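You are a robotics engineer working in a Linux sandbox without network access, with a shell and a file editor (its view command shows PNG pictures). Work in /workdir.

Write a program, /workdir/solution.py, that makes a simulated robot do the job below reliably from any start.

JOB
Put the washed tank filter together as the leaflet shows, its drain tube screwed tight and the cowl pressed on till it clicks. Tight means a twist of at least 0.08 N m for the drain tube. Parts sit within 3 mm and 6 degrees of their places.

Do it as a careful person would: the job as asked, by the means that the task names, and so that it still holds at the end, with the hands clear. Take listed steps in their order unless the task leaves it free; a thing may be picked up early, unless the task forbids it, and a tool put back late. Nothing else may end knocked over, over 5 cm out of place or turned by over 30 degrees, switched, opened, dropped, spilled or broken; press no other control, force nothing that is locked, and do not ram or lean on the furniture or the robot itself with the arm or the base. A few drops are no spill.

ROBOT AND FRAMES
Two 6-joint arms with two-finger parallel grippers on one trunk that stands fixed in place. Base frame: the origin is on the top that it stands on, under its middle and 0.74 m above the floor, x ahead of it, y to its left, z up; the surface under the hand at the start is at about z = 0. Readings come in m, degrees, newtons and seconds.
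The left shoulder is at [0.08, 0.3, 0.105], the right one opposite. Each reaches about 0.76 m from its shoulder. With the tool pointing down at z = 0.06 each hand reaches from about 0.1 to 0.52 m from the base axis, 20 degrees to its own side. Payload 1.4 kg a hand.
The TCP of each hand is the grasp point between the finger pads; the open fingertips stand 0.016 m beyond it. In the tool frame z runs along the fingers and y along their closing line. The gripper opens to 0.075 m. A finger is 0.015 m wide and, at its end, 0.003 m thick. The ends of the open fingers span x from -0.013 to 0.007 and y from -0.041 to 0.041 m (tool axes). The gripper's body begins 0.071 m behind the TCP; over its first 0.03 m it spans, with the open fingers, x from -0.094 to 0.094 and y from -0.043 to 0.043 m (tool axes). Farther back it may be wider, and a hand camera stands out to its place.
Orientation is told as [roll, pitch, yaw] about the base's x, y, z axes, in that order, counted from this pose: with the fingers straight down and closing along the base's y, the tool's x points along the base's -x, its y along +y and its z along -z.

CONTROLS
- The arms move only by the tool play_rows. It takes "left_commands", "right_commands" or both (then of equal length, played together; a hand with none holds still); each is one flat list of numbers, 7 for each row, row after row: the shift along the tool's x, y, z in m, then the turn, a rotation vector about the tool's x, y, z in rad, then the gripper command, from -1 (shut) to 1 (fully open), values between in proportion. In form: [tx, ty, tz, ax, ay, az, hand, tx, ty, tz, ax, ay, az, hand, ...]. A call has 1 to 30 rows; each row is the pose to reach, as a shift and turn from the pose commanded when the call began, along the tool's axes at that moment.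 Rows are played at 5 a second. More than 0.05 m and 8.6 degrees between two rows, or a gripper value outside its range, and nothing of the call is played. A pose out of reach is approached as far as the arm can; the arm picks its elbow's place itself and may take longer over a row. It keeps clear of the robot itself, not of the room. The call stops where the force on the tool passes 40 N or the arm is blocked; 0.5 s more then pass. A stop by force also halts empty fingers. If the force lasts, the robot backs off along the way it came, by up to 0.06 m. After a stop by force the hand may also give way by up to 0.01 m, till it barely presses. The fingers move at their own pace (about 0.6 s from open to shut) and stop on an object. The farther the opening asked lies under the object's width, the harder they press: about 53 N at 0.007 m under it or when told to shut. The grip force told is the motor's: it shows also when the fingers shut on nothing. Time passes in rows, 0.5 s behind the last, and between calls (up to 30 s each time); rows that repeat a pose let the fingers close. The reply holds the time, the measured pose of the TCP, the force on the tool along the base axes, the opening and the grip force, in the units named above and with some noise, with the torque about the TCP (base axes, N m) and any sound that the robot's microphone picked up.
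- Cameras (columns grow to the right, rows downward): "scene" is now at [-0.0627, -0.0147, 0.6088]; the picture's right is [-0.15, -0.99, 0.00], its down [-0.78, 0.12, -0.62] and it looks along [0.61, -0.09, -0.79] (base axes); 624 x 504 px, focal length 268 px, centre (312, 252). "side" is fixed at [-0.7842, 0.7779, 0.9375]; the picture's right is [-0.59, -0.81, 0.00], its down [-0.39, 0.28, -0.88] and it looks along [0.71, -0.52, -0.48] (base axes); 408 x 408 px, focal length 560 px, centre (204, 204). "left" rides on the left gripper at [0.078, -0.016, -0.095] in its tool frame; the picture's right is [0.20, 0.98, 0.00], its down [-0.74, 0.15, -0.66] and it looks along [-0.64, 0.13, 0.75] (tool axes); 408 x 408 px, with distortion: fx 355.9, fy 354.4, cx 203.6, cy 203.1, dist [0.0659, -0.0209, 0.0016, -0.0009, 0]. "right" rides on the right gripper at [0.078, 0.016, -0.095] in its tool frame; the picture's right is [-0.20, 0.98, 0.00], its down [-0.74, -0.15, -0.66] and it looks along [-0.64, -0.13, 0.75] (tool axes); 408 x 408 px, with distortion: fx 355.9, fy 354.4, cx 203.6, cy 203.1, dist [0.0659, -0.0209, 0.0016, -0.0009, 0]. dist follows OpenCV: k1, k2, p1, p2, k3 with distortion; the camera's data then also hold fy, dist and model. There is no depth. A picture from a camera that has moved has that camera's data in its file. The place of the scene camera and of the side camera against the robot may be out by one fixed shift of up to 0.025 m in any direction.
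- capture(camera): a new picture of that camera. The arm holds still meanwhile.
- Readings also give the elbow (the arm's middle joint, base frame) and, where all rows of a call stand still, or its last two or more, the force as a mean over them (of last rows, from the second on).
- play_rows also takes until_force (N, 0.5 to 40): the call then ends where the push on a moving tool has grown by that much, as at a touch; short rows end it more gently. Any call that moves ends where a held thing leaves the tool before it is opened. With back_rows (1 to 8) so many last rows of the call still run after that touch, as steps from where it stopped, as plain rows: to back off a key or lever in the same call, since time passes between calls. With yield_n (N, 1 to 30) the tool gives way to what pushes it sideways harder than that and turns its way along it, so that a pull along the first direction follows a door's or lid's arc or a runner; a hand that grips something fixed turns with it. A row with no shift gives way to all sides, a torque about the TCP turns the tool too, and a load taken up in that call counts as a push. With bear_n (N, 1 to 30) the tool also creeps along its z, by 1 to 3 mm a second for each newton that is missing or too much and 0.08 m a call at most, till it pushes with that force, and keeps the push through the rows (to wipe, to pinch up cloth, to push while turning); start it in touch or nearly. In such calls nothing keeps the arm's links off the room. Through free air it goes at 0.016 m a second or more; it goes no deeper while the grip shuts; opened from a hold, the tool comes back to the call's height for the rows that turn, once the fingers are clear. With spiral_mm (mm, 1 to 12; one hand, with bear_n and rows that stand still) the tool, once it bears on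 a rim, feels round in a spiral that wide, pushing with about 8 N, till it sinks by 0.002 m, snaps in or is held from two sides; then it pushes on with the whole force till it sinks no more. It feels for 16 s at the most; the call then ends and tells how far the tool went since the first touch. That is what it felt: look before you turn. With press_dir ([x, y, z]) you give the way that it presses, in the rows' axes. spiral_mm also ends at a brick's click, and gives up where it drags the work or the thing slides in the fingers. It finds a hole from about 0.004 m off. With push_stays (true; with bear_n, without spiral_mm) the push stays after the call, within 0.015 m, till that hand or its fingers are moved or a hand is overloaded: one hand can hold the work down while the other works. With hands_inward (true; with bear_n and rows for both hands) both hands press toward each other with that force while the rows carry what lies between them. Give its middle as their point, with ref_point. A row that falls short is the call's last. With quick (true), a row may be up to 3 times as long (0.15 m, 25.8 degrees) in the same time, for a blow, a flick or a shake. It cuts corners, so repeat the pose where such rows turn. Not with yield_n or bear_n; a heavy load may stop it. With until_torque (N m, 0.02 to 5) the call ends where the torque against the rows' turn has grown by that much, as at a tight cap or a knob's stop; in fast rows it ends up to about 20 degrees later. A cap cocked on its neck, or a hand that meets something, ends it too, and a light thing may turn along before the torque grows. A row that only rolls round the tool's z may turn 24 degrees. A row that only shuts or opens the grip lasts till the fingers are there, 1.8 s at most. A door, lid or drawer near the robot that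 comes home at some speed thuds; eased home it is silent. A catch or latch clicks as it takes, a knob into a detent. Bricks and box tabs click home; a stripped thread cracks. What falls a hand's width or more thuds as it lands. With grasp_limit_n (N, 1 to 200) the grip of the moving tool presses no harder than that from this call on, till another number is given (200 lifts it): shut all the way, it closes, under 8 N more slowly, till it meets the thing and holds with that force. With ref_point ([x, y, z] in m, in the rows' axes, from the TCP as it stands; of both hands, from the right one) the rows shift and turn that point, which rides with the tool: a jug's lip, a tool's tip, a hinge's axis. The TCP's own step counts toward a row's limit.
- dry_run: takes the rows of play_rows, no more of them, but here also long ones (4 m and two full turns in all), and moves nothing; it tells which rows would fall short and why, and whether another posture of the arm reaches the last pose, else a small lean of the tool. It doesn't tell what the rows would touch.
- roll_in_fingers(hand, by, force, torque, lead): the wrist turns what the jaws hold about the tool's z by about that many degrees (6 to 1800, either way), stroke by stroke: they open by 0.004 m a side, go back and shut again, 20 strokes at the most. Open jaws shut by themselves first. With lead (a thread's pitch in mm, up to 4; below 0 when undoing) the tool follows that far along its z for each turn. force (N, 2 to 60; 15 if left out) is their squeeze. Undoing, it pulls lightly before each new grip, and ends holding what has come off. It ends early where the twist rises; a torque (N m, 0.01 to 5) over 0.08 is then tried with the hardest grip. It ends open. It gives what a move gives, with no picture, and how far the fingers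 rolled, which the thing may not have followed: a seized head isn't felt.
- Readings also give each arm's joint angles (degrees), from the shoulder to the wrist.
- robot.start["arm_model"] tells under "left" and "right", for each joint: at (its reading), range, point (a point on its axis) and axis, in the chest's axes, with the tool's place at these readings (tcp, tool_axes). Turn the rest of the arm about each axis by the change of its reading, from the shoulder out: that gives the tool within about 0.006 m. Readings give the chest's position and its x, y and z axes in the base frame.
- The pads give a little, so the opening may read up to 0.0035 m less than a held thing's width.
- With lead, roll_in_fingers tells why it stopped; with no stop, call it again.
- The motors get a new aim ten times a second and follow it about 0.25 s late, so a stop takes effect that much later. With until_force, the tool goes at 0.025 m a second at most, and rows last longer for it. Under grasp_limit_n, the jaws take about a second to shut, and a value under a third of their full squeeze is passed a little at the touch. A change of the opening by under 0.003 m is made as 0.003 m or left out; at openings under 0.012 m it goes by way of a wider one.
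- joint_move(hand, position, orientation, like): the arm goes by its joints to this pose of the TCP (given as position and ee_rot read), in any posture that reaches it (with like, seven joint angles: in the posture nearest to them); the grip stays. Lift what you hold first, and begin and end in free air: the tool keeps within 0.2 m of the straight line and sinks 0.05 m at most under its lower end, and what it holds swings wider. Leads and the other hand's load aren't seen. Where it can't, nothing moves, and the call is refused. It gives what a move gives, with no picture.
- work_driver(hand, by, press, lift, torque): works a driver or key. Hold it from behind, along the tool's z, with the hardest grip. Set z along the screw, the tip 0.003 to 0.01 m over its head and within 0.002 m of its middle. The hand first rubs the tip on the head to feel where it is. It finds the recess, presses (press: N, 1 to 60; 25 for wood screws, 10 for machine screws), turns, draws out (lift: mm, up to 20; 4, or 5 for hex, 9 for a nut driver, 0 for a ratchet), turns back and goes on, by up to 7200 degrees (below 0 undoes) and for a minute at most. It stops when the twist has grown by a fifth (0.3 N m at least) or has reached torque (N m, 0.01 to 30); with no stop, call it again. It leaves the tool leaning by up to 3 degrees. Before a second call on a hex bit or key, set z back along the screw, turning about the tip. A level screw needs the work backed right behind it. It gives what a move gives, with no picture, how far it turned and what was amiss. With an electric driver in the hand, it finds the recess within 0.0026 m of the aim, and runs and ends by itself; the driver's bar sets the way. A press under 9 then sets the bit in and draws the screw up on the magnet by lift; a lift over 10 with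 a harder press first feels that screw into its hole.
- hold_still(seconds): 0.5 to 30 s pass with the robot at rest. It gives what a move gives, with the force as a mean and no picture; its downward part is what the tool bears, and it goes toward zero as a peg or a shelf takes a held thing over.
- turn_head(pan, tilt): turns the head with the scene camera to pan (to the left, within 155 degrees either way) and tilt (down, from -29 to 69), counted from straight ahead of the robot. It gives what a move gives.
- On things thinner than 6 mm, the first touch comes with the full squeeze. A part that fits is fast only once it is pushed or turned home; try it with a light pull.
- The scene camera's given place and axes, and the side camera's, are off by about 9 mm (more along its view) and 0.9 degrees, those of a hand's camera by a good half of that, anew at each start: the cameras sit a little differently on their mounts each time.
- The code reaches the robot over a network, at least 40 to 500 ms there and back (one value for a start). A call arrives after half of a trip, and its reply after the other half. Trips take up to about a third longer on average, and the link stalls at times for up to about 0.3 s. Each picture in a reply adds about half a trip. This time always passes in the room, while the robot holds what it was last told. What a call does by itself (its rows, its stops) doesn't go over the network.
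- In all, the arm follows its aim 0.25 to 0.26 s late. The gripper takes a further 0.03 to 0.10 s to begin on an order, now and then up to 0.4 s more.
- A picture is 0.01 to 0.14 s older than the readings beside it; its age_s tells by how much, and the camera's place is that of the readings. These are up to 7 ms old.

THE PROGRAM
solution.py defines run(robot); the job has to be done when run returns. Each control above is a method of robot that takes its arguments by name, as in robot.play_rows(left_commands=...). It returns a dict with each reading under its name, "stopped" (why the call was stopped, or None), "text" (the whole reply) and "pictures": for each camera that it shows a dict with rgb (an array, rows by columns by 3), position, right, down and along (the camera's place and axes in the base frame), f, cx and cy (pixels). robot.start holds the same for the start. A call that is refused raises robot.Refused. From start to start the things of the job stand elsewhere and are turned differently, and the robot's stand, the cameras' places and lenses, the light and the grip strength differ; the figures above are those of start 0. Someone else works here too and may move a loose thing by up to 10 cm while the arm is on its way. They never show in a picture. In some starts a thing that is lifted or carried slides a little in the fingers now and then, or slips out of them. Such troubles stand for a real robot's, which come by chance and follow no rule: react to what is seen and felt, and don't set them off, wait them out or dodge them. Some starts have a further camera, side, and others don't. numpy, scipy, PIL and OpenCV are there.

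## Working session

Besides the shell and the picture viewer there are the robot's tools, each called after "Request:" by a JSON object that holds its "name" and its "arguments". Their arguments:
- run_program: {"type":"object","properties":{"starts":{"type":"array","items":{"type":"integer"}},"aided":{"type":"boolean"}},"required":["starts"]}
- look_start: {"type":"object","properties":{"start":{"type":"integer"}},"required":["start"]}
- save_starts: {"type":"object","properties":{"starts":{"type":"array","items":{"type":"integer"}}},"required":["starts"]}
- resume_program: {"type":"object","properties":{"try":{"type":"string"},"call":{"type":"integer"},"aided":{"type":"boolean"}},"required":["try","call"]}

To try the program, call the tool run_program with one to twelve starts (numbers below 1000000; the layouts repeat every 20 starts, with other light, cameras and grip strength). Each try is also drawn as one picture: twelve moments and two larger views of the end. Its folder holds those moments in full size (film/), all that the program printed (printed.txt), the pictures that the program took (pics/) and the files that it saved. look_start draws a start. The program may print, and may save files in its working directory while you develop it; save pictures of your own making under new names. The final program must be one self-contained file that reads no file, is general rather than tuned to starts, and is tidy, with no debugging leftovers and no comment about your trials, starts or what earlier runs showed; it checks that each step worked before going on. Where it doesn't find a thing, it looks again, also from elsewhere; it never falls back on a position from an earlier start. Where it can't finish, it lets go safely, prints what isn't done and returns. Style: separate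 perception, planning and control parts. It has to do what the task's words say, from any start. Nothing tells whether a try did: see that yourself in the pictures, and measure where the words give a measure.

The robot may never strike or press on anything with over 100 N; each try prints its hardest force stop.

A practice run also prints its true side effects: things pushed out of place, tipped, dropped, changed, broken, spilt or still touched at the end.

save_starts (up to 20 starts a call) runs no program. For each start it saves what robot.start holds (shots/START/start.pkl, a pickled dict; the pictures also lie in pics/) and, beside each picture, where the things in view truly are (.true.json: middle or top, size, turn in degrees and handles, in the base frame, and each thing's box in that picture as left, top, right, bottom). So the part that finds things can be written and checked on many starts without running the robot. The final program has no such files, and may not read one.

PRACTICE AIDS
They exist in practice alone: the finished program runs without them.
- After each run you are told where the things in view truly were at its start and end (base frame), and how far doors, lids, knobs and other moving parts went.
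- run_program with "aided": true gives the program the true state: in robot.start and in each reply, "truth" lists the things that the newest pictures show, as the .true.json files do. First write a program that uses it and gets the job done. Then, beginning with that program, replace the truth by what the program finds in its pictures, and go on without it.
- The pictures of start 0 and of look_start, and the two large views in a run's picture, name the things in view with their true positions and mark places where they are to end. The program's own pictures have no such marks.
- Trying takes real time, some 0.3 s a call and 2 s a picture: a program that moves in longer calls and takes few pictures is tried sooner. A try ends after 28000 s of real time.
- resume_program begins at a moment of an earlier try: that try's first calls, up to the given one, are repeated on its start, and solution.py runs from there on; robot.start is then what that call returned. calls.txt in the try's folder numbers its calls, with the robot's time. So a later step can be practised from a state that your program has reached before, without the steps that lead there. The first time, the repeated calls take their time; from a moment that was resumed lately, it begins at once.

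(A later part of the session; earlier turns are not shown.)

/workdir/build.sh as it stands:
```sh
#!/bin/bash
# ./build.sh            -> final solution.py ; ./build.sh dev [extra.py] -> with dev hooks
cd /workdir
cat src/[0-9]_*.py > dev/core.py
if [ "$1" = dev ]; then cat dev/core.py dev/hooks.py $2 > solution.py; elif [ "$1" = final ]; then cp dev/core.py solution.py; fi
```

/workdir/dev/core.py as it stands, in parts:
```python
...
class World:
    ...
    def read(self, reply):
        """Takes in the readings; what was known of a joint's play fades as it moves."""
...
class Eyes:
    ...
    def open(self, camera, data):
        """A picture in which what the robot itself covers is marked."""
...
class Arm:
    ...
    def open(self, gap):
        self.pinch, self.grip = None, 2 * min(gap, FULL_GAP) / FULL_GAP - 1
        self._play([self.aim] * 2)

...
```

```bash
cd /workdir && cat src/6_job.py; cat dev/hooks.py
```

```text
# ======================================================================================
# The job
# ======================================================================================

class Job:
    """Fits the parts in the leaflet's order; after a setback it finds out how things stand and goes on."""

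    # Where (mm from the middle) a part is offered to an opening, in turn, until it goes in.
    OFFERS = ((0, 0, 0), (0, 0, 0), (1.4, 0, 0), (-1.4, 0, 0), (0, 1.4, 0), (0, -1.4, 0))
    TIGHT_TWIST, STOP_TWIST = 0.14, 0.15
    THREAD_ANGLE, SCREWED_HEIGHT = 1080 * DEG, 17.5 * MM
    LONGEST_SLIDE = 22 * MM
    MOST_SETBACKS = 14

    def __init__(self, robot):
        self.troubles = (StepFailed, robot.Refused)
        self.world = World(robot.start)
        self.arms = {hand: Arm(robot, self.world, hand) for hand in HANDS}
        self.scout = Scout(robot, self.world, self.arms)
        self.to_do, self.tried_grasps = list(PUSHES), []
        self.setbacks_in_hand = 0

    def run(self):
        for setbacks in range(self.MOST_SETBACKS):
            try:
                self.recover() if setbacks else self.scout.take_stock()
                for name in ("board", "sump", *self.to_do):
                    if not self.world.knows(name):
                        self.scout.locate(name)
                while self.to_do:
                    self.fit(self.to_do[0])
                    self.to_do.pop(0)
                break
            except self.troubles as trouble:
                print(f"Setback: {trouble}")
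            except ThingLost as trouble:
                print(f"Giving up: {trouble}")
                break
        self.leave()
        print(f"Not done: the {', the '.join(self.to_do)}." if self.to_do else "The tank filter is together.")

    def fit(self, name):
        self.tried_grasps = [grasp for grasp in self.tried_grasps if grasp[0] == name]
        for _ in range(4):
            if not self.is_seated(name):
                self.bring(name)
        if not self.is_seated(name):
            raise StepFailed(f"the {name} doesn't get to its place")
        if name == "seal":
            self.tamp_seal()
        elif name == "tube":
            self.screw_tube()

    def misfit(self, name):
        """A part's frame in that of its seat."""
        return inverse(seat_of(self.world, name).frame) @ self.world.frame(name)

    def is_down(self, name, height=4 * MM):
        miss = self.misfit(name)
        in_place = np.hypot(*miss[:2, 3]) < (4 if name == "seal" else 7) * MM and miss[2, 3] < height and lean_of(miss) < 6 * DEG
        return in_place and (name != "cowl" or any(arm.heard_click for arm in self.arms.values()))

    def is_seated(self, name):
        return self.world.carriers[name] == "sump" and self.is_down(name)

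    # ---- moving a part ----

    def bring(self, name):
        """Takes a part to its seat, or to a rest where it can be grasped better, or back if it hangs by its end."""
        world = self.world
        if not world.holder(name):
            self.scout.look("scene")
            failed = [grasp[1:] for grasp in self.tried_grasps]
            if name in ALIKE_AT_BOTH_ENDS and other_end_is_better(world, name, failed):
                world.swap_ends(name)
            grasp, seat = plan_next_move(world, name, failed)
            origin = self.pick(name, grasp)
            slid = abs(inverse(world.local(name))[2, 3] - grasp.tool[2, 3]) > self.LONGEST_SLIDE
            self.put(name, origin if slid else None if seat.mouths else seat)
        elif self.setbacks_in_hand < 2:
            self.put(name)
        else:
            self.put_aside()
            self.scout.locate(name)

    def pick(self, name, grasp):
        """Grasps and lifts a part. Gives the rest that it came from."""
        world, scout = self.world, self.scout
        planned = world.frame(name)
        arm = scout.use(grasp.hand)

        def hold():
            return unspun(world.frame(name), planned) @ grasp.tool

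        self.tried_grasps.append((name, grasp.hand, hold()))
        arm.open(opening_for(grasp.width))
        arm.travel(backed(hold(), APPROACH))
        scout.watch(arm.hand, [name], least=Eyes.GOOD)
        arm.move(backed(hold(), 14 * MM))
        scout.watch(arm.hand, [name])
        arm.move(hold(), step=4 * MM)
        arm.settle(hold(), across=0.8 * MM)
        scout.watch(arm.hand, [name])
        arm.grasp(grasp.width, grasp.force)
        world.hand_over(name, arm.hand)
        pinched = apply(world.local(name), UP * apply(grasp.tool, [0, 0, FINGERTIP])[2])
        centring = inverse(grasp.tool)[1, 3] - pinched[1]
        world.displace(name, centring * arm.tool[:3, 1])
        world.loosen(name, 1 + abs(centring) / (3 * MM), 1 + abs(centring) / (2 * MM))
        self.setbacks_in_hand = 0
        for each in self.arms.values():
            each.heard_click = False
        scout.look(arm.hand)
        origin = Seat(world.frame(name), [])
        self.lift(name)
        self.check_hold(name)
        return origin

    def lift(self, name):
        """Raises a held part straight up, till it is out of the stack if it is in it."""
        arm, foot = self.arms[self.world.holder(name)], self.world.frame(name)[:3, 3]
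        below = seat_of(self.world, name).mouths[0][:3, 3] - foot
        arm.move_within_reach(raised(arm.tool, max(LIFT, below[2] + HOVER if np.hypot(*below[:2]) < 20 * MM else 0)))

    def check_hold(self, name, *others):
        """Looks how a held part lies in the fingers now, and at other groups of things. Gives their qualities."""
        self.world.jolt(name, 1, 2)
        return self.scout.watch(self.world.holder(name), [name], *others)

    def put(self, name, rest=None):
        """Lowers a held part onto its seat, or onto a rest, and leaves it there."""
        world, scout = self.world, self.scout
        arm = scout.use(world.holder(name))
        opening = opening_for(arm.gap)

        def seat():
            return rest or seat_of(world, name)

        def tool_for(frame):
            return frame @ SPINS[costs.argmin()] @ inverse(world.local(name))

        costs = placing_costs(world, arm.hand, name, world.local(name), opening, seat())
        if not np.isfinite(costs.min()):
            raise StepFailed(f"the {name} can't be put in as it is held")
        arm.travel(tool_for(raised([*seat().mouths, seat().frame][0], HOVER)))
        scout.watch("scene", world.stack())
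        in_view = self.check_hold(name, world.stack())
        if not rest and in_view.keys().isdisjoint(world.stack()):
            scout.attend(arm.hand, world.middle(world.topmost() or "sump"), tool_for(seat().frame))
        for index in range(len(seat().mouths))[-2:]:
            self.enter(name, index, tool_for)
        arm.move(tool_for(seat().frame), step=5 * MM, free=False)
        for force in (2,) if rest else PUSHES[name]:
            arm.press(tool_for(seat().frame), force)
            world.displace(name, UP * max(0, seat().frame[2, 3] - world.frame(name)[2, 3] - 2 * MM))
            world.jolt(name, 1, 2)
            scout.look(arm.hand)
            if self.is_down(name, 2 * MM):
                break
        if not rest and not self.is_down(name):
            raise StepFailed(f"the {name} doesn't go home")
        world.hand_over(name, None if rest else "sump")
        arm.open(opening)
        world.loosen(name, [1, 1, 2], [1.5, 1.5, 0])
        arm.move_within_reach(backed(arm.tool, APPROACH))
        scout.watch(arm.hand, [name])

    def enter(self, name, index, tool_for):
        """Lines a held part's foot up with one of the openings over its seat, and feels it in."""
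        world = self.world
        arm = self.arms[world.holder(name)]

        def mouth():
            return seat_of(world, name).mouths[index]

        depth = min(9 * MM, mouth()[2, 3] - seat_of(world, name).frame[2, 3])
        for offer in np.array(self.OFFERS) * MM:
            arm.move(tool_for(shifted(mouth(), offer + 5 * MM * UP)), step=5 * MM)
            for _ in range(2):
                self.scout.watch(arm.hand, [name], world.stack())
                arm.settle(tool_for(shifted(mouth(), offer + 2.5 * MM * UP)), world.local(name)[:3, 3])
            arm.move(tool_for(shifted(mouth(), offer - depth * UP)), step=3 * MM, free=False)
            self.check_hold(name)
            if world.frame(name)[2, 3] - mouth()[2, 3] < min(5.5 * MM, depth / 2 + 3 * MM) - depth:
                return
        raise StepFailed(f"the {name} doesn't go into its opening")

    # ---- making a part fast ----

    def tamp_seal(self):
        """Presses the seal down its groove with both fingertips, crosswise, till it lies low both ways.

        A seal that is caught on the rim gives way all at once, so the full push is kept until it is nearly down.
        """
        world, scout, tool, low = self.world, self.scout, None, 0

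        def over(height):
            return level(world, "sump", height) @ tool

        for light_push in (6, 6, 10, 10, 14, 14):
            hand, tool = plan_tamping(world, tool)
            arm = scout.use(hand)
            arm.open(SEAL_TOP.width * MM)
            arm.travel(over(40))
            scout.watch(hand, world.stack())
            arm.move(over(20))
            scout.watch(hand, world.stack())
            arm.settle(over(19))
            world.forget("seal")
            arm.move(over(4), step=4 * MM, free=False)
            for force in (light_push, 18, SEAL_TOP.force):
                arm.press(over(0), force)
                height = arm.fingertips[2] - world.frame("sump")[2, 3]
                if height > (30 if force == light_push else 27) * MM:
                    break
            arm.move(over(40))
            if height < 16 * MM:
                raise StepFailed("the seal is not in its groove")
            low = low + 1 if height < 25 * MM else 0
            if low == 2:
                return
        raise StepFailed("the seal doesn't go down")

    def screw_tube(self):
        """Turns the tube by its knurl, stroke by stroke, till it is down and bears the twist."""
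        world, scout = self.world, self.scout
        hand, tool, angle = plan_strokes(world)
        arm, force, turned = scout.use(hand), KNURL.force, 0.0

        def ready():
            return level(world, "sump", 0) @ tool

        def is_low():
            return world.local("tube")[2, 3] < self.SCREWED_HEIGHT

        arm.open(FULL_GAP)
        arm.travel(backed(ready(), APPROACH))
        scout.watch(hand, world.stack())
        arm.move(backed(ready(), 14 * MM))
        scout.watch(hand, world.stack())
        arm.move(ready())
        for _ in range(int(2.5 * self.THREAD_ANGLE / angle)):
            push = 2 if is_low() or turned < self.THREAD_ANGLE * 0.7 else 6
            stopped = not self.stroke(arm, tool, angle / 2, -angle / 2, force, push, until_torque=self.STOP_TWIST)[0]
            turned += 0 if stopped else angle
            if is_low() and (stopped or turned > 1.2 * self.THREAD_ANGLE):
                if self.nip(arm, tool, force) > self.TIGHT_TWIST:
                    arm.move_within_reach(backed(arm.tool, APPROACH))
                    return
                force = min(force + 3, 2 * KNURL.force)
            elif stopped:
                self.stroke(arm, tool, -angle / 2, angle / 2, force, 2)
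        raise StepFailed("the tube doesn't get tight")

    def stroke(self, arm, tool, start, end, force, push, **options):
        """Turns the tube from one angle to another and lets go under load. Gives whether it got there, and the twist."""
        axis = level(self.world, "sump", 0)
        arm.swing(axis, tool, start)
        arm.settle(axis @ spun(start) @ tool, across=0.8 * MM)
        arm.grasp(KNURL.width * MM, force)
        arrived, twist = arm.swing(axis, tool, end, push, **options), arm.twist
        arm.open(opening_for(KNURL.width * MM))
        self.world.loosen("tube", [0.3, 0.3, 1.5], [0.5, 0.5, 0])
        self.scout.watch(arm.hand, self.world.stack())
        return arrived, twist

    def nip(self, arm, tool, force):
        """A short turn in which the fingers slip on a tight tube. Gives its twist beyond that of the same turn in the air."""
        for angle in (15 * DEG, -15 * DEG):
            arm.swing(level(self.world, "sump", 0), tool, angle)
        idle = arm.twist
        return self.stroke(arm, tool, 15 * DEG, -15 * DEG, force, 2)[1] - idle

    # ---- setbacks and the end ----

    def withdraw(self):
        """Gets the hands clear of what they are in or on. A part that has slipped out counts as lost."""
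        for hand, arm in self.arms.items():
            for name in self.world.carried(hand) if arm.pinch is None else ():
                self.world.forget(name)
            if self.scout.is_parked(hand):
                continue
            if self.world.carried(hand):
                self.lift(*self.world.carried(hand))
            else:
                arm.open(opening_for(arm.gap) if arm.grip < -0.99 and arm.gap > 3 * MM else arm.gap)
                with contextlib.suppress(StepFailed):
                    arm.move_within_reach(backed(arm.tool, APPROACH))

    def recover(self):
        """Finds out how things stand; what has been knocked off the stack is to be done again."""
        world, scout = self.world, self.scout
        self.setbacks_in_hand += 1
        self.withdraw()
        qualities = scout.overview()
        for arm in self.arms.values():
            if arm.gap < 3 * MM:
                arm.open(FULL_GAP)
        for name in ("board", "sump"):
            if not world.knows(name) or qualities.get(name, 1) <= Eyes.GOOD:
                scout.locate(name)
        fitted = [name for name in PUSHES if name not in self.to_do and world.knows(name)]
        qualities = scout.view(world.middle(fitted[-1]), 0.25) if fitted else {}
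        for name in fitted:
            if qualities.get(name, 1) < Eyes.GONE:
                scout.locate(name)
                if not self.is_seated(name):
                    self.to_do = list(PUSHES)[list(PUSHES).index(name):]
                    break
        if not world.holder(self.to_do[0]):
            astray = [name for name in self.to_do[1:] if scout.close_qualities.get(name, 1) < Eyes.NO_TRACE]
            for name in (*astray, self.to_do[0]):
                scout.locate(name)

    def put_aside(self):
        """Sets what is held down by feel, for the way it lies in the fingers may not be known well."""
        for hand, arm in self.arms.items():
            for name in self.world.carried(hand):
                tool = plan_rest(self.world, name, opening_for(arm.gap))
                self.scout.use(hand).travel(raised(tool, HOVER))
                arm.move(raised(tool, -2 * MM), step=4 * MM, free=False)
                arm.open(opening_for(arm.gap))
                self.world.forget(name)
                arm.move_within_reach(backed(arm.tool, APPROACH))

    def leave(self):
        """Puts down what is still held and takes the hands away, each as far as it can be done."""
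        steps = [self.withdraw, self.put_aside] if self.to_do else []
        for step in (*steps, lambda: self.scout.park(*HANDS)):
            try:
                step()
            except self.troubles as trouble:
                print(f"Setback: {trouble}")


def run(robot):
    Job(robot).run()


# ---------------- development hooks (not part of the final program) ----------------
import pickle, time, re
np.set_printoptions(precision=2, suppress=True, linewidth=200)
DBG = dict(draw=[], quiet=False)


def _wrap(cls, name):
    def deco(f):
        orig = getattr(cls, name)
        setattr(cls, name, lambda self, *a, **k: f(orig, self, *a, **k))
    return deco


def thing_name(thing):
    return next((n for n, t in THINGS.items() if t is thing), 'fingers' if len(thing.shapes) == 1 else 'stack')


def _note(self, s, kind):
    if s is not None and not DBG.get('mute'):
        o = self.in_view(self.outline(s.frame, self.others), s.frame)
        if len(o.points):
            px, nm = self.picture.draw(o, s.frame)
            DBG['draw'].append((thing_name(self.thing), kind, s, px, self.picture.agreement(px[None], nm[None])[0]))
    return s


@_wrap(Matcher, 'track')
def _(orig, self, *a, **k): return _note(self, orig(self, *a, **k), 't')


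@_wrap(Eyes, '_track')
def _(orig, self, picture, name, placed):  
    n = len(DBG['draw']); DBG['last'] = None
    out = orig(self, picture, name, placed)
    new = DBG['draw'][n:]
    keep = [d for d in new if d[2] is DBG['last']]
    if keep and keep[0] is not new[0]: keep = [(keep[0][0] + '!(%.2f)' % new[0][2].quality,) + keep[0][1:]]
    DBG['draw'][n:] = keep
    return out


@_wrap(Eyes, '_accept')
def _(orig, self, f, s):
    DBG['last'] = s
    return orig(self, f, s)


@_wrap(Eyes, 'find')
def _(orig, self, picture, name, stances, middle, span, *a, **k):
    n = len(DBG['draw']); DBG['mute'] = True
    t = time.process_time(); q = orig(self, picture, name, stances, middle, span, *a, **k); w = self.world
    DBG['mute'] = False
    if q:
        m = self._matcher(picture, name, picture.free()); f = self._frame_of(picture, name)(None)
        _note(m, Sighting(f, 0, 0, q, 0, 0), 'S')
    if not DBG['quiet']:
        print('   #%d find %s %s in %s span %.2f -> q%.2f %s (%.1fs)' % (LOG['n'], name, ','.join(s[:2] for s in stances), picture.camera, span, q, fmt(w.frame(name)) if q else '', time.process_time() - t))
    if 'job' in LOG and not LOG.get('looking'):
        keep = list(DBG['draw']); cv2.imwrite('v%03d_%s_f.jpg' % (LOG['n'], picture.camera), overlay(picture, 1.5 if picture.camera in HANDS else 1.2)[0], [1, 92]); DBG['draw'] = keep
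    return q


def overlay(picture, k=1.5, crop=None):
    im = (np.clip(picture.rgb[:, :, ::-1] * 200, 0, 255) * (0.6 + 0.4 * picture.free()[..., None])).astype(np.uint8)
    im = cv2.resize(im, None, fx=k, fy=k, interpolation=cv2.INTER_CUBIC)
    text = []
    for name, kind, s, px, ag in DBG['draw']:
        ok = s.quality > Eyes.GOOD and s.surprise < 60
        for (u, v), a in zip(px, ag):
            cv2.circle(im, (int(((u + .5) * k - .5) * 16), int(((v + .5) * k - .5) * 16)), 13, (0, 0, 255) if not ok else (0, 255, 0) if a > .4 else (255, 0, 255), -1, cv2.LINE_AA, 4)
        text.append('%s%s q%.2f n%d s%.0f' % (name, '*' if kind == 'S' else '', s.quality, len(px), s.surprise))
    if crop is not None: im = im[int(crop[1] * k):int(crop[3] * k), int(crop[0] * k):int(crop[2] * k)].copy()
    for i, t in enumerate(text): cv2.putText(im, t, (4, im.shape[0] - 6 - 14 * i), 0, .45, (0, 255, 255), 1, cv2.LINE_AA)
    DBG['draw'] = []
    return im, ' | '.join(text)


def fmt(frame, ref=None):
    f = frame if ref is None else inverse(ref) @ frame
    return '%s axis %s' % (f[:3, 3] * 1e3, f[:2, 2] / DEG if f[2, 2] > .7 else f[:3, 2])


def freeze(w):
    d = copy.deepcopy(vars(w)); d['filter'] = vars(d['filter']); d['arms'] = {h: vars(a) for h, a in d['arms'].items()}
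    return d


def thaw(d):
    def make(cls, v): o = cls.__new__(cls); o.__dict__.update(v); return o
    d = copy.deepcopy(d); d['filter'] = make(Filter, d['filter']); d['arms'] = {h: make(Kinematics, a) for h, a in d['arms'].items()}
    if 'holders' in d: d['carriers'] = d.pop('holders'); d['last_seen'] = {}
    return make(World, d)


LOG = dict(calls=[], looks=0, n=0, t0=time.time())


class Spy:
    def __init__(s, robot): s._r = robot; s.start = robot.start; s.Refused = robot.Refused
    def __getattr__(s, name):
        def call(**k):
            try: r = getattr(s._r, name)(**k)
            finally: LOG['n'] += 1
            LOG['calls'].append((name, k, {a: b for a, b in r.items() if a != 'pictures'}))
            if name == 'capture': LOG['pic'] = r['pictures'][k['camera']]
            elif r.get('stopped') or r.get('heard'):
                print('   #%d %s %s -> STOP %s | HEARD %s' % (LOG['n'], name, {a: b for a, b in k.items() if 'commands' not in a}, r.get('stopped'), r.get('heard')))
            return r
        return call


@_wrap(Job, '__init__')
def _(orig, self, robot):
    LOG['job'] = self; orig(self, Spy(robot))


@_wrap(Scout, '_read')
def _(orig, self, camera):
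    w = self.world; a = w.tool(camera) if camera in HANDS else None; DBG['draw'] = []; before = freeze(w)
    LOG['looking'] = True; out = orig(self, camera); LOG['looks'] += 1; LOG['looking'] = False
    im, tx = overlay(self.picture, 1.5 if camera in HANDS else 1.2); cv2.imwrite('v%03d_%s.jpg' % (LOG['n'], camera), im, [1, 88])
    pickle.dump((before, camera, LOG['pic']), open('w%03d.pkl' % LOG['n'], 'wb'))
    print('  #%d look %s corr %s: %s' % (LOG['n'], camera, None if a is None else difference(w.tool(camera), a)[:3] * 1e3, tx))
    for n in PARTS:
        if w.knows(n) and w.knows('sump') and w.carriers[n] and (n in out or w.holder(n)) and camera in HANDS:
            print('       %s on sump %s' % (n, fmt(w.frame(n), level(w, 'sump', 0))), ('in hand ' + fmt(w.local(n))) if w.holder(n) else '')
    return out


@_wrap(Arm, '_call')
def _(orig, self, aims, **k):
    q0, a0 = self.world.joints[self.hand].copy(), self.aim.copy()
    out = orig(self, aims, **k)
    LOG.setdefault('plays', []).append(dict(hand=self.hand, q0=q0, a0=a0, aims=np.array(aims), q1=self.world.joints[self.hand].copy(), ok=out, k=k, held=self.world.carried(self.hand), n=LOG['n']))
    if LOG.get('pressing'):
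        r = self.reply; print('     pressed: tip', (self.fingertips - self.world.frame('sump')[:3, 3]) * 1e3, 'F', r.get(self.hand + '_mean force'), r[self.hand + '_ft_force'], 'T', r[self.hand + '_wrist_torque'], 'lag', (self.aim - self.world.joints[self.hand]) / DEG)
    return out


def _trace(name):
    @_wrap(Arm, name)
    def _(orig, self, *a, **k):
        LOG['depth'] = LOG.get('depth', 0) + 1; n0 = LOG['n']; LOG['pressing'] = name == 'press'
        try: out = orig(self, *a, **k)
        finally: LOG['depth'] -= 1
        if not LOG['depth']:
            r, h = self.reply, self.hand; g = a[0] if a and np.shape(a[0]) == (4, 4) and name != 'swing' else None
            print('  #%d %s %s(%d)%s' % (LOG['n'], h, name, LOG['n'] - n0, '' if out is None else ' -> %s' % out), 'at', self.tool[:3, 3] * 1e3, '' if g is None else 'miss %s' % (difference(self.tool, g) * np.r_[[1e3] * 3, [1 / DEG] * 3]),
                  'F', r[h + '_ft_force'], 'Tz', r[h + '_wrist_torque'][2], 'gap %.1f' % (self.gap * 1e3), r[h + '_grip_force'])
        return out


for _n in ('travel', 'move', 'settle', 'open', 'grasp', 'press', 'swing'): _trace(_n)
_plan_next_move, _plan_strokes, _plan_tamping = plan_next_move, plan_strokes, plan_tamping


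def plan_next_move(world, name, *a, **k):
    t = time.process_time(); g, seat = _plan_next_move(world, name, *a, **k); T = world.frame(name) @ g.tool
    print('GRASP', name, stance_of(world.frame(name)), g.hand, 'cost %.1f' % g.cost, 'tilt %.0f' % (np.arccos(-g.tool[2, 2]) / DEG), 'h %.0f' % (apply(g.tool, [0, 0, FINGERTIP])[2] * 1e3), 'q', (world.arms[g.hand].solve(T)[0] / DEG).round(),
          'home' if seat.mouths else 'REST ' + fmt(seat.frame), '%.1fs' % (time.process_time() - t))
    return g, seat


def plan_strokes(world):
    h, tool, angle = _plan_strokes(world)
    print('STROKES', h, 'tilt %.0f' % (np.arccos(-tool[2, 2]) / DEG), 'angle %.0f' % (angle / DEG), 'q', (world.arms[h].solve(level(world, 'sump', 0) @ tool)[0] / DEG).round())
    return h, tool, angle


def plan_tamping(world, across):
    h, tool = _plan_tamping(world, across)
    print('TAMP', h, 'tilt %.0f' % (np.arccos(-tool[2, 2]) / DEG), 'q', (world.arms[h].solve(level(world, 'sump', 0) @ tool)[0] / DEG).round())
    return h, tool


def _announce(cls, name, save=False):
    @_wrap(cls, name)
    def _(orig, self, *a, **k):
        print('== #%d %s %s  (%.0fs)' % (LOG['n'], name, a[0] if a and isinstance(a[0], str) else '', time.time() - LOG['t0']))
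        if save: checkpoint(LOG['job'], name)
        out = orig(self, *a, **k)
        if out is not None: print('== #%d %s -> %s' % (LOG['n'], name, out))
        return out


for _n in ('fit', 'recover', 'tamp_seal', 'screw_tube', 'put'): _announce(Job, _n, True)
for _n in ('nip', 'leave', 'enter'): _announce(Job, _n)
_announce(Scout, 'locate')


def checkpoint(job, tag=''):
    arms = {h: {k: v for k, v in vars(a).items() if k not in ('robot', 'world', 'kinematics', 'reply')} for h, a in job.arms.items()}
    rest = {k: v for k, v in vars(job).items() if isinstance(v, (set, list, int, float, str, bool, np.bool_))}
    pickle.dump((freeze(job.world), arms, rest, job.scout.oriented), open('ck%03d.pkl' % LOG['n'], 'wb'))


def resume(robot, run, n):
    import glob
    w, arms, rest, oriented = pickle.load(open(glob.glob('/workdir/runs/%s*/ck%03d.pkl' % (run, n))[0], 'rb'))
    job = Job.__new__(Job); spy = Spy(robot); job.world = thaw(w); vars(job).update(rest); LOG['n'] = n; LOG['job'] = job
    job.troubles = (StepFailed, robot.Refused); LOG['calls'] = [None] * n
    if 'left_position' in robot.start: job.world.read(robot.start)
    job.arms = {h: Arm(spy, job.world, h) for h in HANDS}
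    for h in HANDS: vars(job.arms[h]).update(arms[h])
    job.scout = Scout(spy, job.world, job.arms); job.scout.oriented = oriented; job.scout.take_stock = lambda: None
    f0 = sorted(glob.glob('/workdir/runs/%s*/v*_scene.jpg' % run))[0]; job.scout.first_overview = Picture('scene', pickle.load(open(f0[:-14] + 'w' + f0[-13:-10] + '.pkl', 'rb'))[2])
    return job


_run = run


def run(robot):
    import contextlib
    try:
        with open('trace.txt', 'w', buffering=1) as f, contextlib.redirect_stdout(f):
            try: _run(robot)
            finally: print('== end #%d looks %d  %.0fs' % (LOG['n'], LOG['looks'], time.time() - LOG['t0']))
    finally:
        n = 0
        for line in open('trace.txt'):
            m = re.search(r'#(\d+)', line); n = m[1] if m else n
            if re.match(r'Setback|Giving|Not done|The tank|== end|.*nip ->', line): print('#%s' % n, line.strip())
        w = LOG['job'].world
        print(' '.join('%s %s' % (k, np.round(w.local(k)[:3, 3] * 1e3, 1).tolist()) for k in w.carried('sump')))
        pickle.dump({k: v for k, v in LOG.items() if k in ('calls', 'plays')}, open('log.pkl', 'wb'))
```

```bash
cd /workdir && ./build.sh dev && python -c "import ast;ast.parse(open('solution.py').read())" && python -m pyflakes dev/core.py 2>&1 | head; cat tools/t_look.py; cat tools/p.sh; cat /tmp/pl.py
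```

```text
python3.13: No module named pyflakes
# t_look.py run:n...  replay Scout.look with the present code
exec(open('/workdir/tools/ld.py').read())
import sys,glob,os
os.chdir('/tmp')
class R:
    def capture(s,camera): return dict(pictures={camera:s.pic})
for spec in sys.argv[1:]:
    run,n=spec.split(':'); d,cam,pic=pickle.load(open(glob.glob(f'/workdir/runs/{run}*/w{int(n):03d}.pkl')[0],'rb'))
    w=thaw(d); r=R(); r.pic=pic; LOG['pic']=pic; LOG['n']=int(n); s=Scout(r,w,{}); s._read(cam)
#!/bin/bash
# p.sh RUN from to [nolook]
d=$(ls -d /workdir/runs/$1* | head -1); f=$(ls $d/trace.txt $d/printed.txt 2>/dev/null | tail -1)
awk -v a=$2 -v b=$3 '{ if (match($0,/#[0-9]+/)) n=substr($0,RSTART+1,RLENGTH-1)+0; if (n>=a && n<=b) print }' $f | { if [ -n "$4" ]; then grep -v ' look '; else cat; fi; } | sed 's/ \/ right_mean.*//; s/  */ /g; s/\[ /[/g; s/ \]/]/g' | cut -c1-${W:-200}
exec(open('/workdir/tools/ld.py').read())
cases=pickle.load(open('/workdir/dev/bench.pkl','rb')); seen={}
for run,n,name,T,S,B in cases:
    if name=='mesh' and stance_of(T)!='upright': seen[run,round(T[0,3],4)]=(run,n,T)
seen[0]=('039_start153',120,pose([.317,.030,.025],swing_onto(UP,unit(np.array([-.03,.88,.48])))))
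flip=pose([0,0,.07],about(0,np.pi))
for run,n,T in seen.values():
    w=thaw(pickle.load(open(f'/workdir/runs/{run}/w{n:03d}.pkl','rb'))[0])
    for h in HANDS:
        if (h,'sag') not in w.filter.blocks: w.filter.put((h,'sag'),np.zeros(3),np.eye(3)*1e-8)
    print(run,fmt(T))
    for G in (T,T@flip):
        w.place('mesh',G,spread(1,1))
        try: plan_next_move(w,'mesh',[])
        except StepFailed as e: print(e)
```

```bash
cd /workdir && timeout 300 python tools/t_look.py 039_start138:101 039_start138:105 039_start138:108 2>&1 | tail -20; grep -n "#10[0-9] \|#11[0-2] " runs/039_start138/trace.txt | cut -c1-200 | head -30
```

```text
Traceback (most recent call last):
  File "/workdir/tools/t_look.py", line 8, in <module>
    run,n=spec.split(':'); d,cam,pic=pickle.load(open(glob.glob(f'/workdir/runs/{run}*/w{int(n):03d}.pkl')[0],'rb'))
                                                      ~~~~~~~~~~~~~~~~~~~~~~~~~~~~~~~~~~~~~~~~~~~~~~~~~~~~^^^
IndexError: list index out of range
130:  #102 left settle(3) at [ 350.84 -125.22   54.95] miss [ 0.27 -0.4  -0.39  0.1   0.05 -0.03] F [-1.8, 3.4, -0.9] Tz -0.02 gap 75.0 0.1
131:  #103 look left corr [0.02 0.05 0.21]: basket q0.78 n163 s0 | mesh q0.56 n257 s2 | cowl q0.77 n81 s1 | board q0.78 n16 s2 | tube q0.57 n30 s0
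132:  #104 left grasp(1) at [ 350.25 -124.6    56.89]  F [-1.4, 4.5, 0.4] Tz 0.0 gap 58.0 16.5
133:  #105 look left corr [0.04 0.13 0.29]: basket q0.79 n162 s3 | mesh!(0.60) q0.71 n192 s13 | cowl q0.72 n81 s2 | board q0.93 n19 s0 | tube q0.63 n32 s0
135:  #106 left move(1) at [ 349.06 -124.06   92.05] miss [-1.24  0.4  -0.12  0.3   0.29 -0.03] F [5.8, -7.4, 3.1] Tz -0.04 gap 58.0 17.3
136:  #107 look left corr [ 0.63  0.09 -0.48]: mesh q0.36 n244 s6 | board q0.96 n33 s0 | cowl q0.75 n47 s2 | tube q0.61 n36 s1
138:== #107 put mesh  (274s)
139:  #108 left travel(1) at [326.43 140.96  86.81] miss [-0.53 -0.29 -2.33 -0.07  0.35 -0.01] F [1.6, -0.3, -0.3] Tz 0.03 gap 58.0 16.7
140:  #109 look scene corr None: basket q0.81 n137 s0 | board q0.87 n139 s0 | sump q0.53 n135 s0 | tube q0.77 n101 s0 | cowl q0.83 n52 s0
141:  #110 look left corr [-1.87  0.84 -3.12]: sump q0.41 n248 s3 | mesh!(0.33) q0.47 n233 s3 | board q0.68 n70 s3 | tube!(0.60) q0.83 n82 s0
143:== #110 enter mesh  (282s)
144:  #111 left move(1) at [327.72 139.89  72.54] miss [-0.47 -0.06  3.88 -0.15 -0.51  0.05] F [0.3, 0.0, 1.8] Tz -0.01 gap 58.0 17.5
145:  #112 look left corr [0.14 0.17 0.2 ]: sump q0.48 n270 s3 | mesh!(0.19) q0.48 n225 s4 | board q0.65 n57 s3 | tube q0.83 n67 s0
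```

```bash
cd /workdir && timeout 300 python tools/t_look.py 039_start138:100 039_start138:103 039_start138:105 039_start138:107 2>&1 | tail -20 | cut -c1-220; W=220 tools/p.sh 039_start138 94 108
```

```text
Traceback (most recent call last):
  File "/workdir/tools/t_look.py", line 8, in <module>
    run,n=spec.split(':'); d,cam,pic=pickle.load(open(glob.glob(f'/workdir/runs/{run}*/w{int(n):03d}.pkl')[0],'rb'))
                                                      ~~~~~~~~~~~~~~~~~~~~~~~~~~~~~~~~~~~~~~~~~~~~~~~~~~~~^^^
IndexError: list index out of range
 #95 left travel(2) at [331.44 -118.03 108.27] miss [-0.47 -0.11 1.86 -0.17 0.12 -0.19] F [-0.8, 1.4, 1.1] Tz 0.05 gap 75.0 0.2
 #96 look left corr [0.02 -0.54 -2.19]: basket q0.86 n86 s2 | mesh q0.61 n221 s2 | board q0.80 n36 s3 | cowl q0.72 n79 s3 | tube q0.58 n42 s0
 #97 left move(1) at [345.28 -120.76 67.52] miss [-0.47 2.27 -0.88 0.29 -0.05 -0.08] F [4.2, -7.6, 2.3] Tz 0.04 gap 75.0 0.0
 #98 look left corr [1.29 0.87 -0.31]: basket q0.82 n145 s4 | mesh q0.68 n267 s1 | board q0.89 n27 s2 | cowl q0.70 n91 s1 | tube q0.58 n39 s0
 #99 left move(1) at [350.75 -124.32 52.27] miss [0.19 0.5 -3.07 0.23 -0.12 0.25] F [4.0, -6.2, 1.7] Tz 0.0 gap 75.0 0.0
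 #102 left settle(3) at [350.84 -125.22 54.95] miss [0.27 -0.4 -0.39 0.1 0.05 -0.03] F [-1.8, 3.4, -0.9] Tz -0.02 gap 75.0 0.1
 #103 look left corr [0.02 0.05 0.21]: basket q0.78 n163 s0 | mesh q0.56 n257 s2 | cowl q0.77 n81 s1 | board q0.78 n16 s2 | tube q0.57 n30 s0
 #104 left grasp(1) at [350.25 -124.6 56.89] F [-1.4, 4.5, 0.4] Tz 0.0 gap 58.0 16.5
 #105 look left corr [0.04 0.13 0.29]: basket q0.79 n162 s3 | mesh!(0.60) q0.71 n192 s13 | cowl q0.72 n81 s2 | board q0.93 n19 s0 | tube q0.63 n32 s0
 mesh on sump [15.62 -263.83 17.53] axis [12.58 0.3] in hand [15.09 -3.96 36.61] axis [-0.55 0.09 -0.83]
 #106 left move(1) at [349.06 -124.06 92.05] miss [-1.24 0.4 -0.12 0.3 0.29 -0.03] F [5.8, -7.4, 3.1] Tz -0.04 gap 58.0 17.3
 #107 look left corr [0.63 0.09 -0.48]: mesh q0.36 n244 s6 | board q0.96 n33 s0 | cowl q0.75 n47 s2 | tube q0.61 n36 s1
 mesh on sump [15.11 -263.35 51.93] axis [12.81 0.01] in hand [15.1 -3.96 36.6] axis [-0.55 0.09 -0.83]
== #107 put mesh (274s)
 #108 left travel(1) at [326.43 140.96 86.81] miss [-0.53 -0.29 -2.33 -0.07 0.35 -0.01] F [1.6, -0.3, -0.3] Tz 0.03 gap 58.0 16.7
```

```bash
cd /workdir && timeout 300 python tools/t_look.py 039_start138:103 039_start138:105 039_start138:107 2>&1 | tail -20 | cut -c1-220
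```

```text
  #103 look left corr [0.02 0.05 0.21]: basket q0.78 n163 s0 | mesh q0.58 n257 s2 | cowl q0.80 n81 s1 | board q0.74 n16 s2 | tube q0.60 n30 s0
  #105 look left corr [0.07 0.17 0.31]: basket q0.79 n162 s3 | mesh q0.63 n173 s0 | cowl q0.75 n81 s2 | board q0.89 n20 s0 | tube q0.66 n32 s0
       mesh on sump [  23.65 -263.02    7.87] axis [ 0.44 -0.02] in hand [12.07 -0.14 48.22] axis [-0.37  0.   -0.93]
  #107 look left corr [ 0.62  0.08 -0.49]: mesh!(0.30) q0.42 n107 s1 | board q0.96 n34 s0 | cowl q0.78 n47 s2 | tube q0.64 n36 s1
       mesh on sump [  12.69 -262.4    59.4 ] axis [13.33 -0.53] in hand [14.8  -3.98 28.69] axis [-0.56  0.08 -0.83]
```

```bash
cd /workdir && W=210 tools/p.sh 039_start146 105 130; echo; W=210 tools/p.sh 039_start148 215 240
```

```text
 #106 left press(2) at [334.82 135.86 39.] miss [0.94 -0.31 2.36 -0.6 -0.02 -0.31] F [6.4, -2.9, 5.1] Tz 0.06 gap 40.0 0.1
 #107 left move(1) at [333.84 136.66 75.82] miss [0.04 0.54 -0.81 0.11 -0.12 -0.1] F [0.6, -1.8, 2.8] Tz -0.04 gap 40.3 0.1
TAMP left tilt 0 q [-24. 17. 105. 58. -0. -64.]
 #108 left open(1) at [333.65 136.56 76.02] F [-0.5, -0.6, -1.1] Tz 0.0 gap 40.3 0.0
 #109 left travel(1) at [334.25 136.01 76.52] miss [0.44 -0.11 -0.12 -0.14 -0.21 -0.13] F [1.9, -0.3, 0.5] Tz -0.02 gap 40.3 0.1
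 #110 look left corr [-0.19 -0.33 1.3]: sump q0.53 n562 s2
 #111 left move(1) at [332.79 136.02 56.2] miss [-1.14 -0.11 -0.43 -0.01 0.2 0.24] F [-1.1, 0.9, -0.6] Tz 0.0 gap 40.3 0.0
 #112 look left corr [-0.14 0.18 0.32]: sump q0.49 n582 s1
 #115 left settle(3) at [333.65 135.82 55.31] miss [-0.25 -0.36 -0.32 0.18 -0.03 -0.13] F [-5.0, 2.7, -1.8] Tz 0.07 gap 40.3 0.0
 #116 left move(1) at [333.98 136.37 41.13] miss [0.06 0.17 0.5 -0.07 0.26 0.06] F [-1.0, 1.1, 0.4] Tz -0.05 gap 40.3 0.1
 pressed: tip [0.25 0.57 23.52] F [0.8, 0.55, 10.98] [0.5, 0.0, 11.7] T [-0.1, -0.14, -0.02] lag [-0.12 2.34 2.12 -1.6 -1.26 -0.17]
 pressed: tip [0.23 0.86 24.6] F None [-3.2, 2.8, -2.2] T [-0.06, -0.03, 0.06] lag [-0.13 0.16 0.03 -0.15 -0.14 0.07]
 #118 left press(2) at [334.18 137.1 41.23] miss [0.25 0.9 4.6 -0.15 0.06 0.17] F [-3.2, 2.8, -2.2] Tz 0.06 gap 40.3 0.1
 pressed: tip [0.04 0.5 22.88] F [-1.56, 2.02, 17.45] [-1.2, 0.8, 17.4] T [-0.19, -0.3, 0.04] lag [-0.29 4.07 3.12 -1.99 -2.59 -0.26]
 pressed: tip [0.13 0.07 24.47] F None [-2.0, 1.2, 0.1] T [-0.05, 0.01, 0.0] lag [-0.03 0.16 0.15 -0.18 -0.18 -0.03]
 #120 left press(2) at [334.09 136.43 41.1] miss [0.16 0.23 4.47 -0.56 0.1 0.06] F [-2.0, 1.2, 0.1] Tz 0.0 gap 40.3 0.1
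 #121 play_rows {} -> STOP stopped in row 14 (left hand): the force on the tool passed its limit at 40 N (the readings are from after the stop); the commanded pose is now the measured one | HEARD None
 pressed: tip [-0.13 -0.19 24.23] F None [-0.7, 0.8, 2.2] T [0.07, 0.05, -0.04] lag [0. 0. 0. 0. 0. 0.]
 pressed: tip [0.31 -0.18 24.24] F [-0.52, 0.75, 2.9] [-1.0, -0.3, 2.8] T [0.03, 0.04, -0.02] lag [-0.01 0.05 -0.04 0.13 0.04 -0.]
 #122 left press(2) at [334.3 136.28 40.87] miss [0.37 0.08 4.24 -0.89 0.21 0.16] F [-1.0, -0.3, 2.8] Tz -0.02 gap 40.3 0.1
 #123 left move(1) at [332.01 138.02 70.12] miss [-1.86 1.87 -6.51 1.03 0.7 0.24] F [2.1, -2.1, 1.2] Tz 0.08 gap 40.3 0.1
== #123 fit mesh (265s)
 #124 look scene corr None: basket q0.84 n147 s0 | board q0.84 n131 s0 | sump q0.54 n205 s0 | mesh q0.50 n114 s1 | tube q0.60 n90 s0 | cowl q0.86 n57 s0
GRASP mesh upright left cost 2.3 tilt 32 h 32 q [-51. 39. 72. 38. 5. 8.] home 0.9s
 #125 left open(1) at [331.7 137.44 70.12] F [-0.4, 0.3, 0.2] Tz -0.05 gap 75.0 0.1
 #127 left travel(2) at [370.71 -87.57 99.34] miss [-0.79 -0.34 -1.04 0.12 -0.14 -0.11] F [2.4, -0.9, 2.0] Tz -0.04 gap 75.0 0.0
 #128 look left corr [0.72 0.59 -0.71]: mesh q0.59 n240 s3 | board q0.94 n56 s5 | basket q0.82 n30 s3
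 #129 left move(1) at [381.82 -106.24 66.53] miss [-0.35 -0.26 0.69 0.09 0.22 -0.06] F [-4.1, 4.3, -0.9] Tz 0.03 gap 75.0 0.1
 #130 look left corr [-0.6 -0.67 -0.82]: mesh q0.62 n304 s3 | board q0.98 n60 s2

 #217 left settle(7) at [314.19 139.02 145.99] miss [0.11 -0.4 -0.06 0.17 0.28 -0.08] F [-0.5, -0.1, 0.7] Tz -0.01 gap 29.0 31.1
 #218 left move(1) at [313.44 139.31 143.91] miss [-0.63 -0.11 7.86 -0.32 -0.43 0.09] F [-1.0, 0.7, 3.4] Tz -0.05 gap 29.0 31.0
 #219 look left corr [-0.27 1.19 0.24]: basket q0.79 n218 s7 | board q0.86 n95 s3 | tube q0.46 n103 s0 | mesh q0.69 n75 s5 | sump q0.24 n33 s0 | cowl q0.74 n32 s2
 basket on sump [-0.85 0.99 53.8] axis [0.62 0.07] 
 mesh on sump [-2.47 2.31 23.77] axis [0.57 -0.17] 
 tube on sump [-0.37 0.11 28.69] axis [-0.19 0.44] in hand [38.34 -0.21 109.02] axis [-0.39 0. -0.92]
 #220 left move(1) at [315.16 139.18 145.91] miss [-0.2 -0.28 -2.6 0.3 0.4 -0.15] F [-0.9, 1.8, -3.2] Tz 0.0 gap 29.0 31.0
 #221 look left corr [-0.53 0.44 -0.34]: basket q0.79 n221 s2 | board q0.83 n96 s3 | tube q0.48 n107 s0 | mesh q0.68 n74 s4 | cowl q0.82 n33 s2 | sump q0.27 n32 s0
 basket on sump [-0.67 0.91 53.88] axis [0.64 0.09] 
 mesh on sump [-2.44 2.26 23.86] axis [0.63 -0.2] 
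 tube on sump [-0.66 0.78 29.97] axis [0.64 -0.34] in hand [38.56 -0.19 108.94] axis [-0.39 0. -0.92]
 #227 left settle(6) at [315.4 139.85 145.85] miss [-0.01 0.39 -0.17 0.1 0.2 0.24] F [0.6, -2.3, 1.8] Tz -0.01 gap 29.0 31.6
 #228 look left corr [-0.86 -0.11 -0.47]: basket q0.55 n218 s9 | board q0.84 n94 s24 | tube q0.42 n107 s0 | mesh!(0.51) q0.69 n68 s2 | cowl q0.63 n32 s2 | sump q0.14 n34 s0
 basket on sump [-0.38 0.73 54.09] axis [0.68 0.1] 
 mesh on sump [-2.26 1.63 24.83] axis [2.25 -0.79] 
 tube on sump [-0.28 0.34 29.85] axis [0.4 -0.06] in hand [38.66 -0.21 108.88] axis [-0.39 0. -0.92]
 #230 left settle(2) at [315.35 139.22 145.8] miss [-0.11 -0.27 -0.2 -0.07 0. -0.11] F [0.8, -0.6, 2.4] Tz 0.0 gap 29.0 31.0
 #231 left move(1) at [316.44 139.51 143.16] miss [0.99 0.02 7.17 -0.63 -0.84 0.02] F [-6.0, 3.0, -1.0] Tz 0.11 gap 29.0 31.3
 #232 look left corr [0.43 -0.24 -0.8]: basket!(0.13) q0.58 n204 s12 | board q0.86 n95 s0 | tube q0.47 n92 s0 | mesh q0.49 n79 s9 | cowl q0.79 n32 s1 | sump q0.10 n50 s0
 basket on sump [-2.53 1.14 53.84] axis [4.6 -1.87] 
 mesh on sump [-2.48 2. 24.94] axis [2.5 -1.25] 
 tube on sump [-4.96 1.52 27.02] axis [-0.72 0.82] in hand [39.26 -0.4 108.59] axis [-0.4 0. -0.92]
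 #233 left move(1) at [322.49 136.1 148.81] miss [0.61 0.12 0.31 -0.17 -0.05 0.07] F [2.1, -2.4, 1.3] Tz 0.08 gap 29.0 30.8
 #234 find basket st in left span 0.01 -> q0.00 (0.1s)
 #234 look left corr [-1.23 0.73 0.03]: basket!(0.16) q0.45 n202 s12 | board q0.83 n96 s1 | tube q0.54 n91 s0 | mesh q0.42 n113 s2 | cowl q0.78 n31 s0
 basket on sump [-1.17 0.62 58.45] axis [9.23 -3.74] 
 mesh on sump [-2.56 2.06 24.96] axis [2.62 -1.33] 
 tube on sump [-4.3 2.53 33.32] axis [0.08 0.03] in hand [39.27 -0.39 108.58] axis [-0.4 0. -0.92]
Setback: something holds the left hand back
== #237 recover (543s)
 #238 left move(1) at [326.64 131.69 250.28] miss [5.06 -2.98 4.02 -1.1 -2.05 0.] F [4.0, -0.6, 3.1] Tz -0.03 gap 29.0 30.7
 #240 left travel(2) at [255.16 342.16 189.67] miss [-0.57 0.48 -0.33 0.21 -0.15 0.04] F [0.1, -0.4, -0.4] Tz -0.01 gap 29.0 30.7
```

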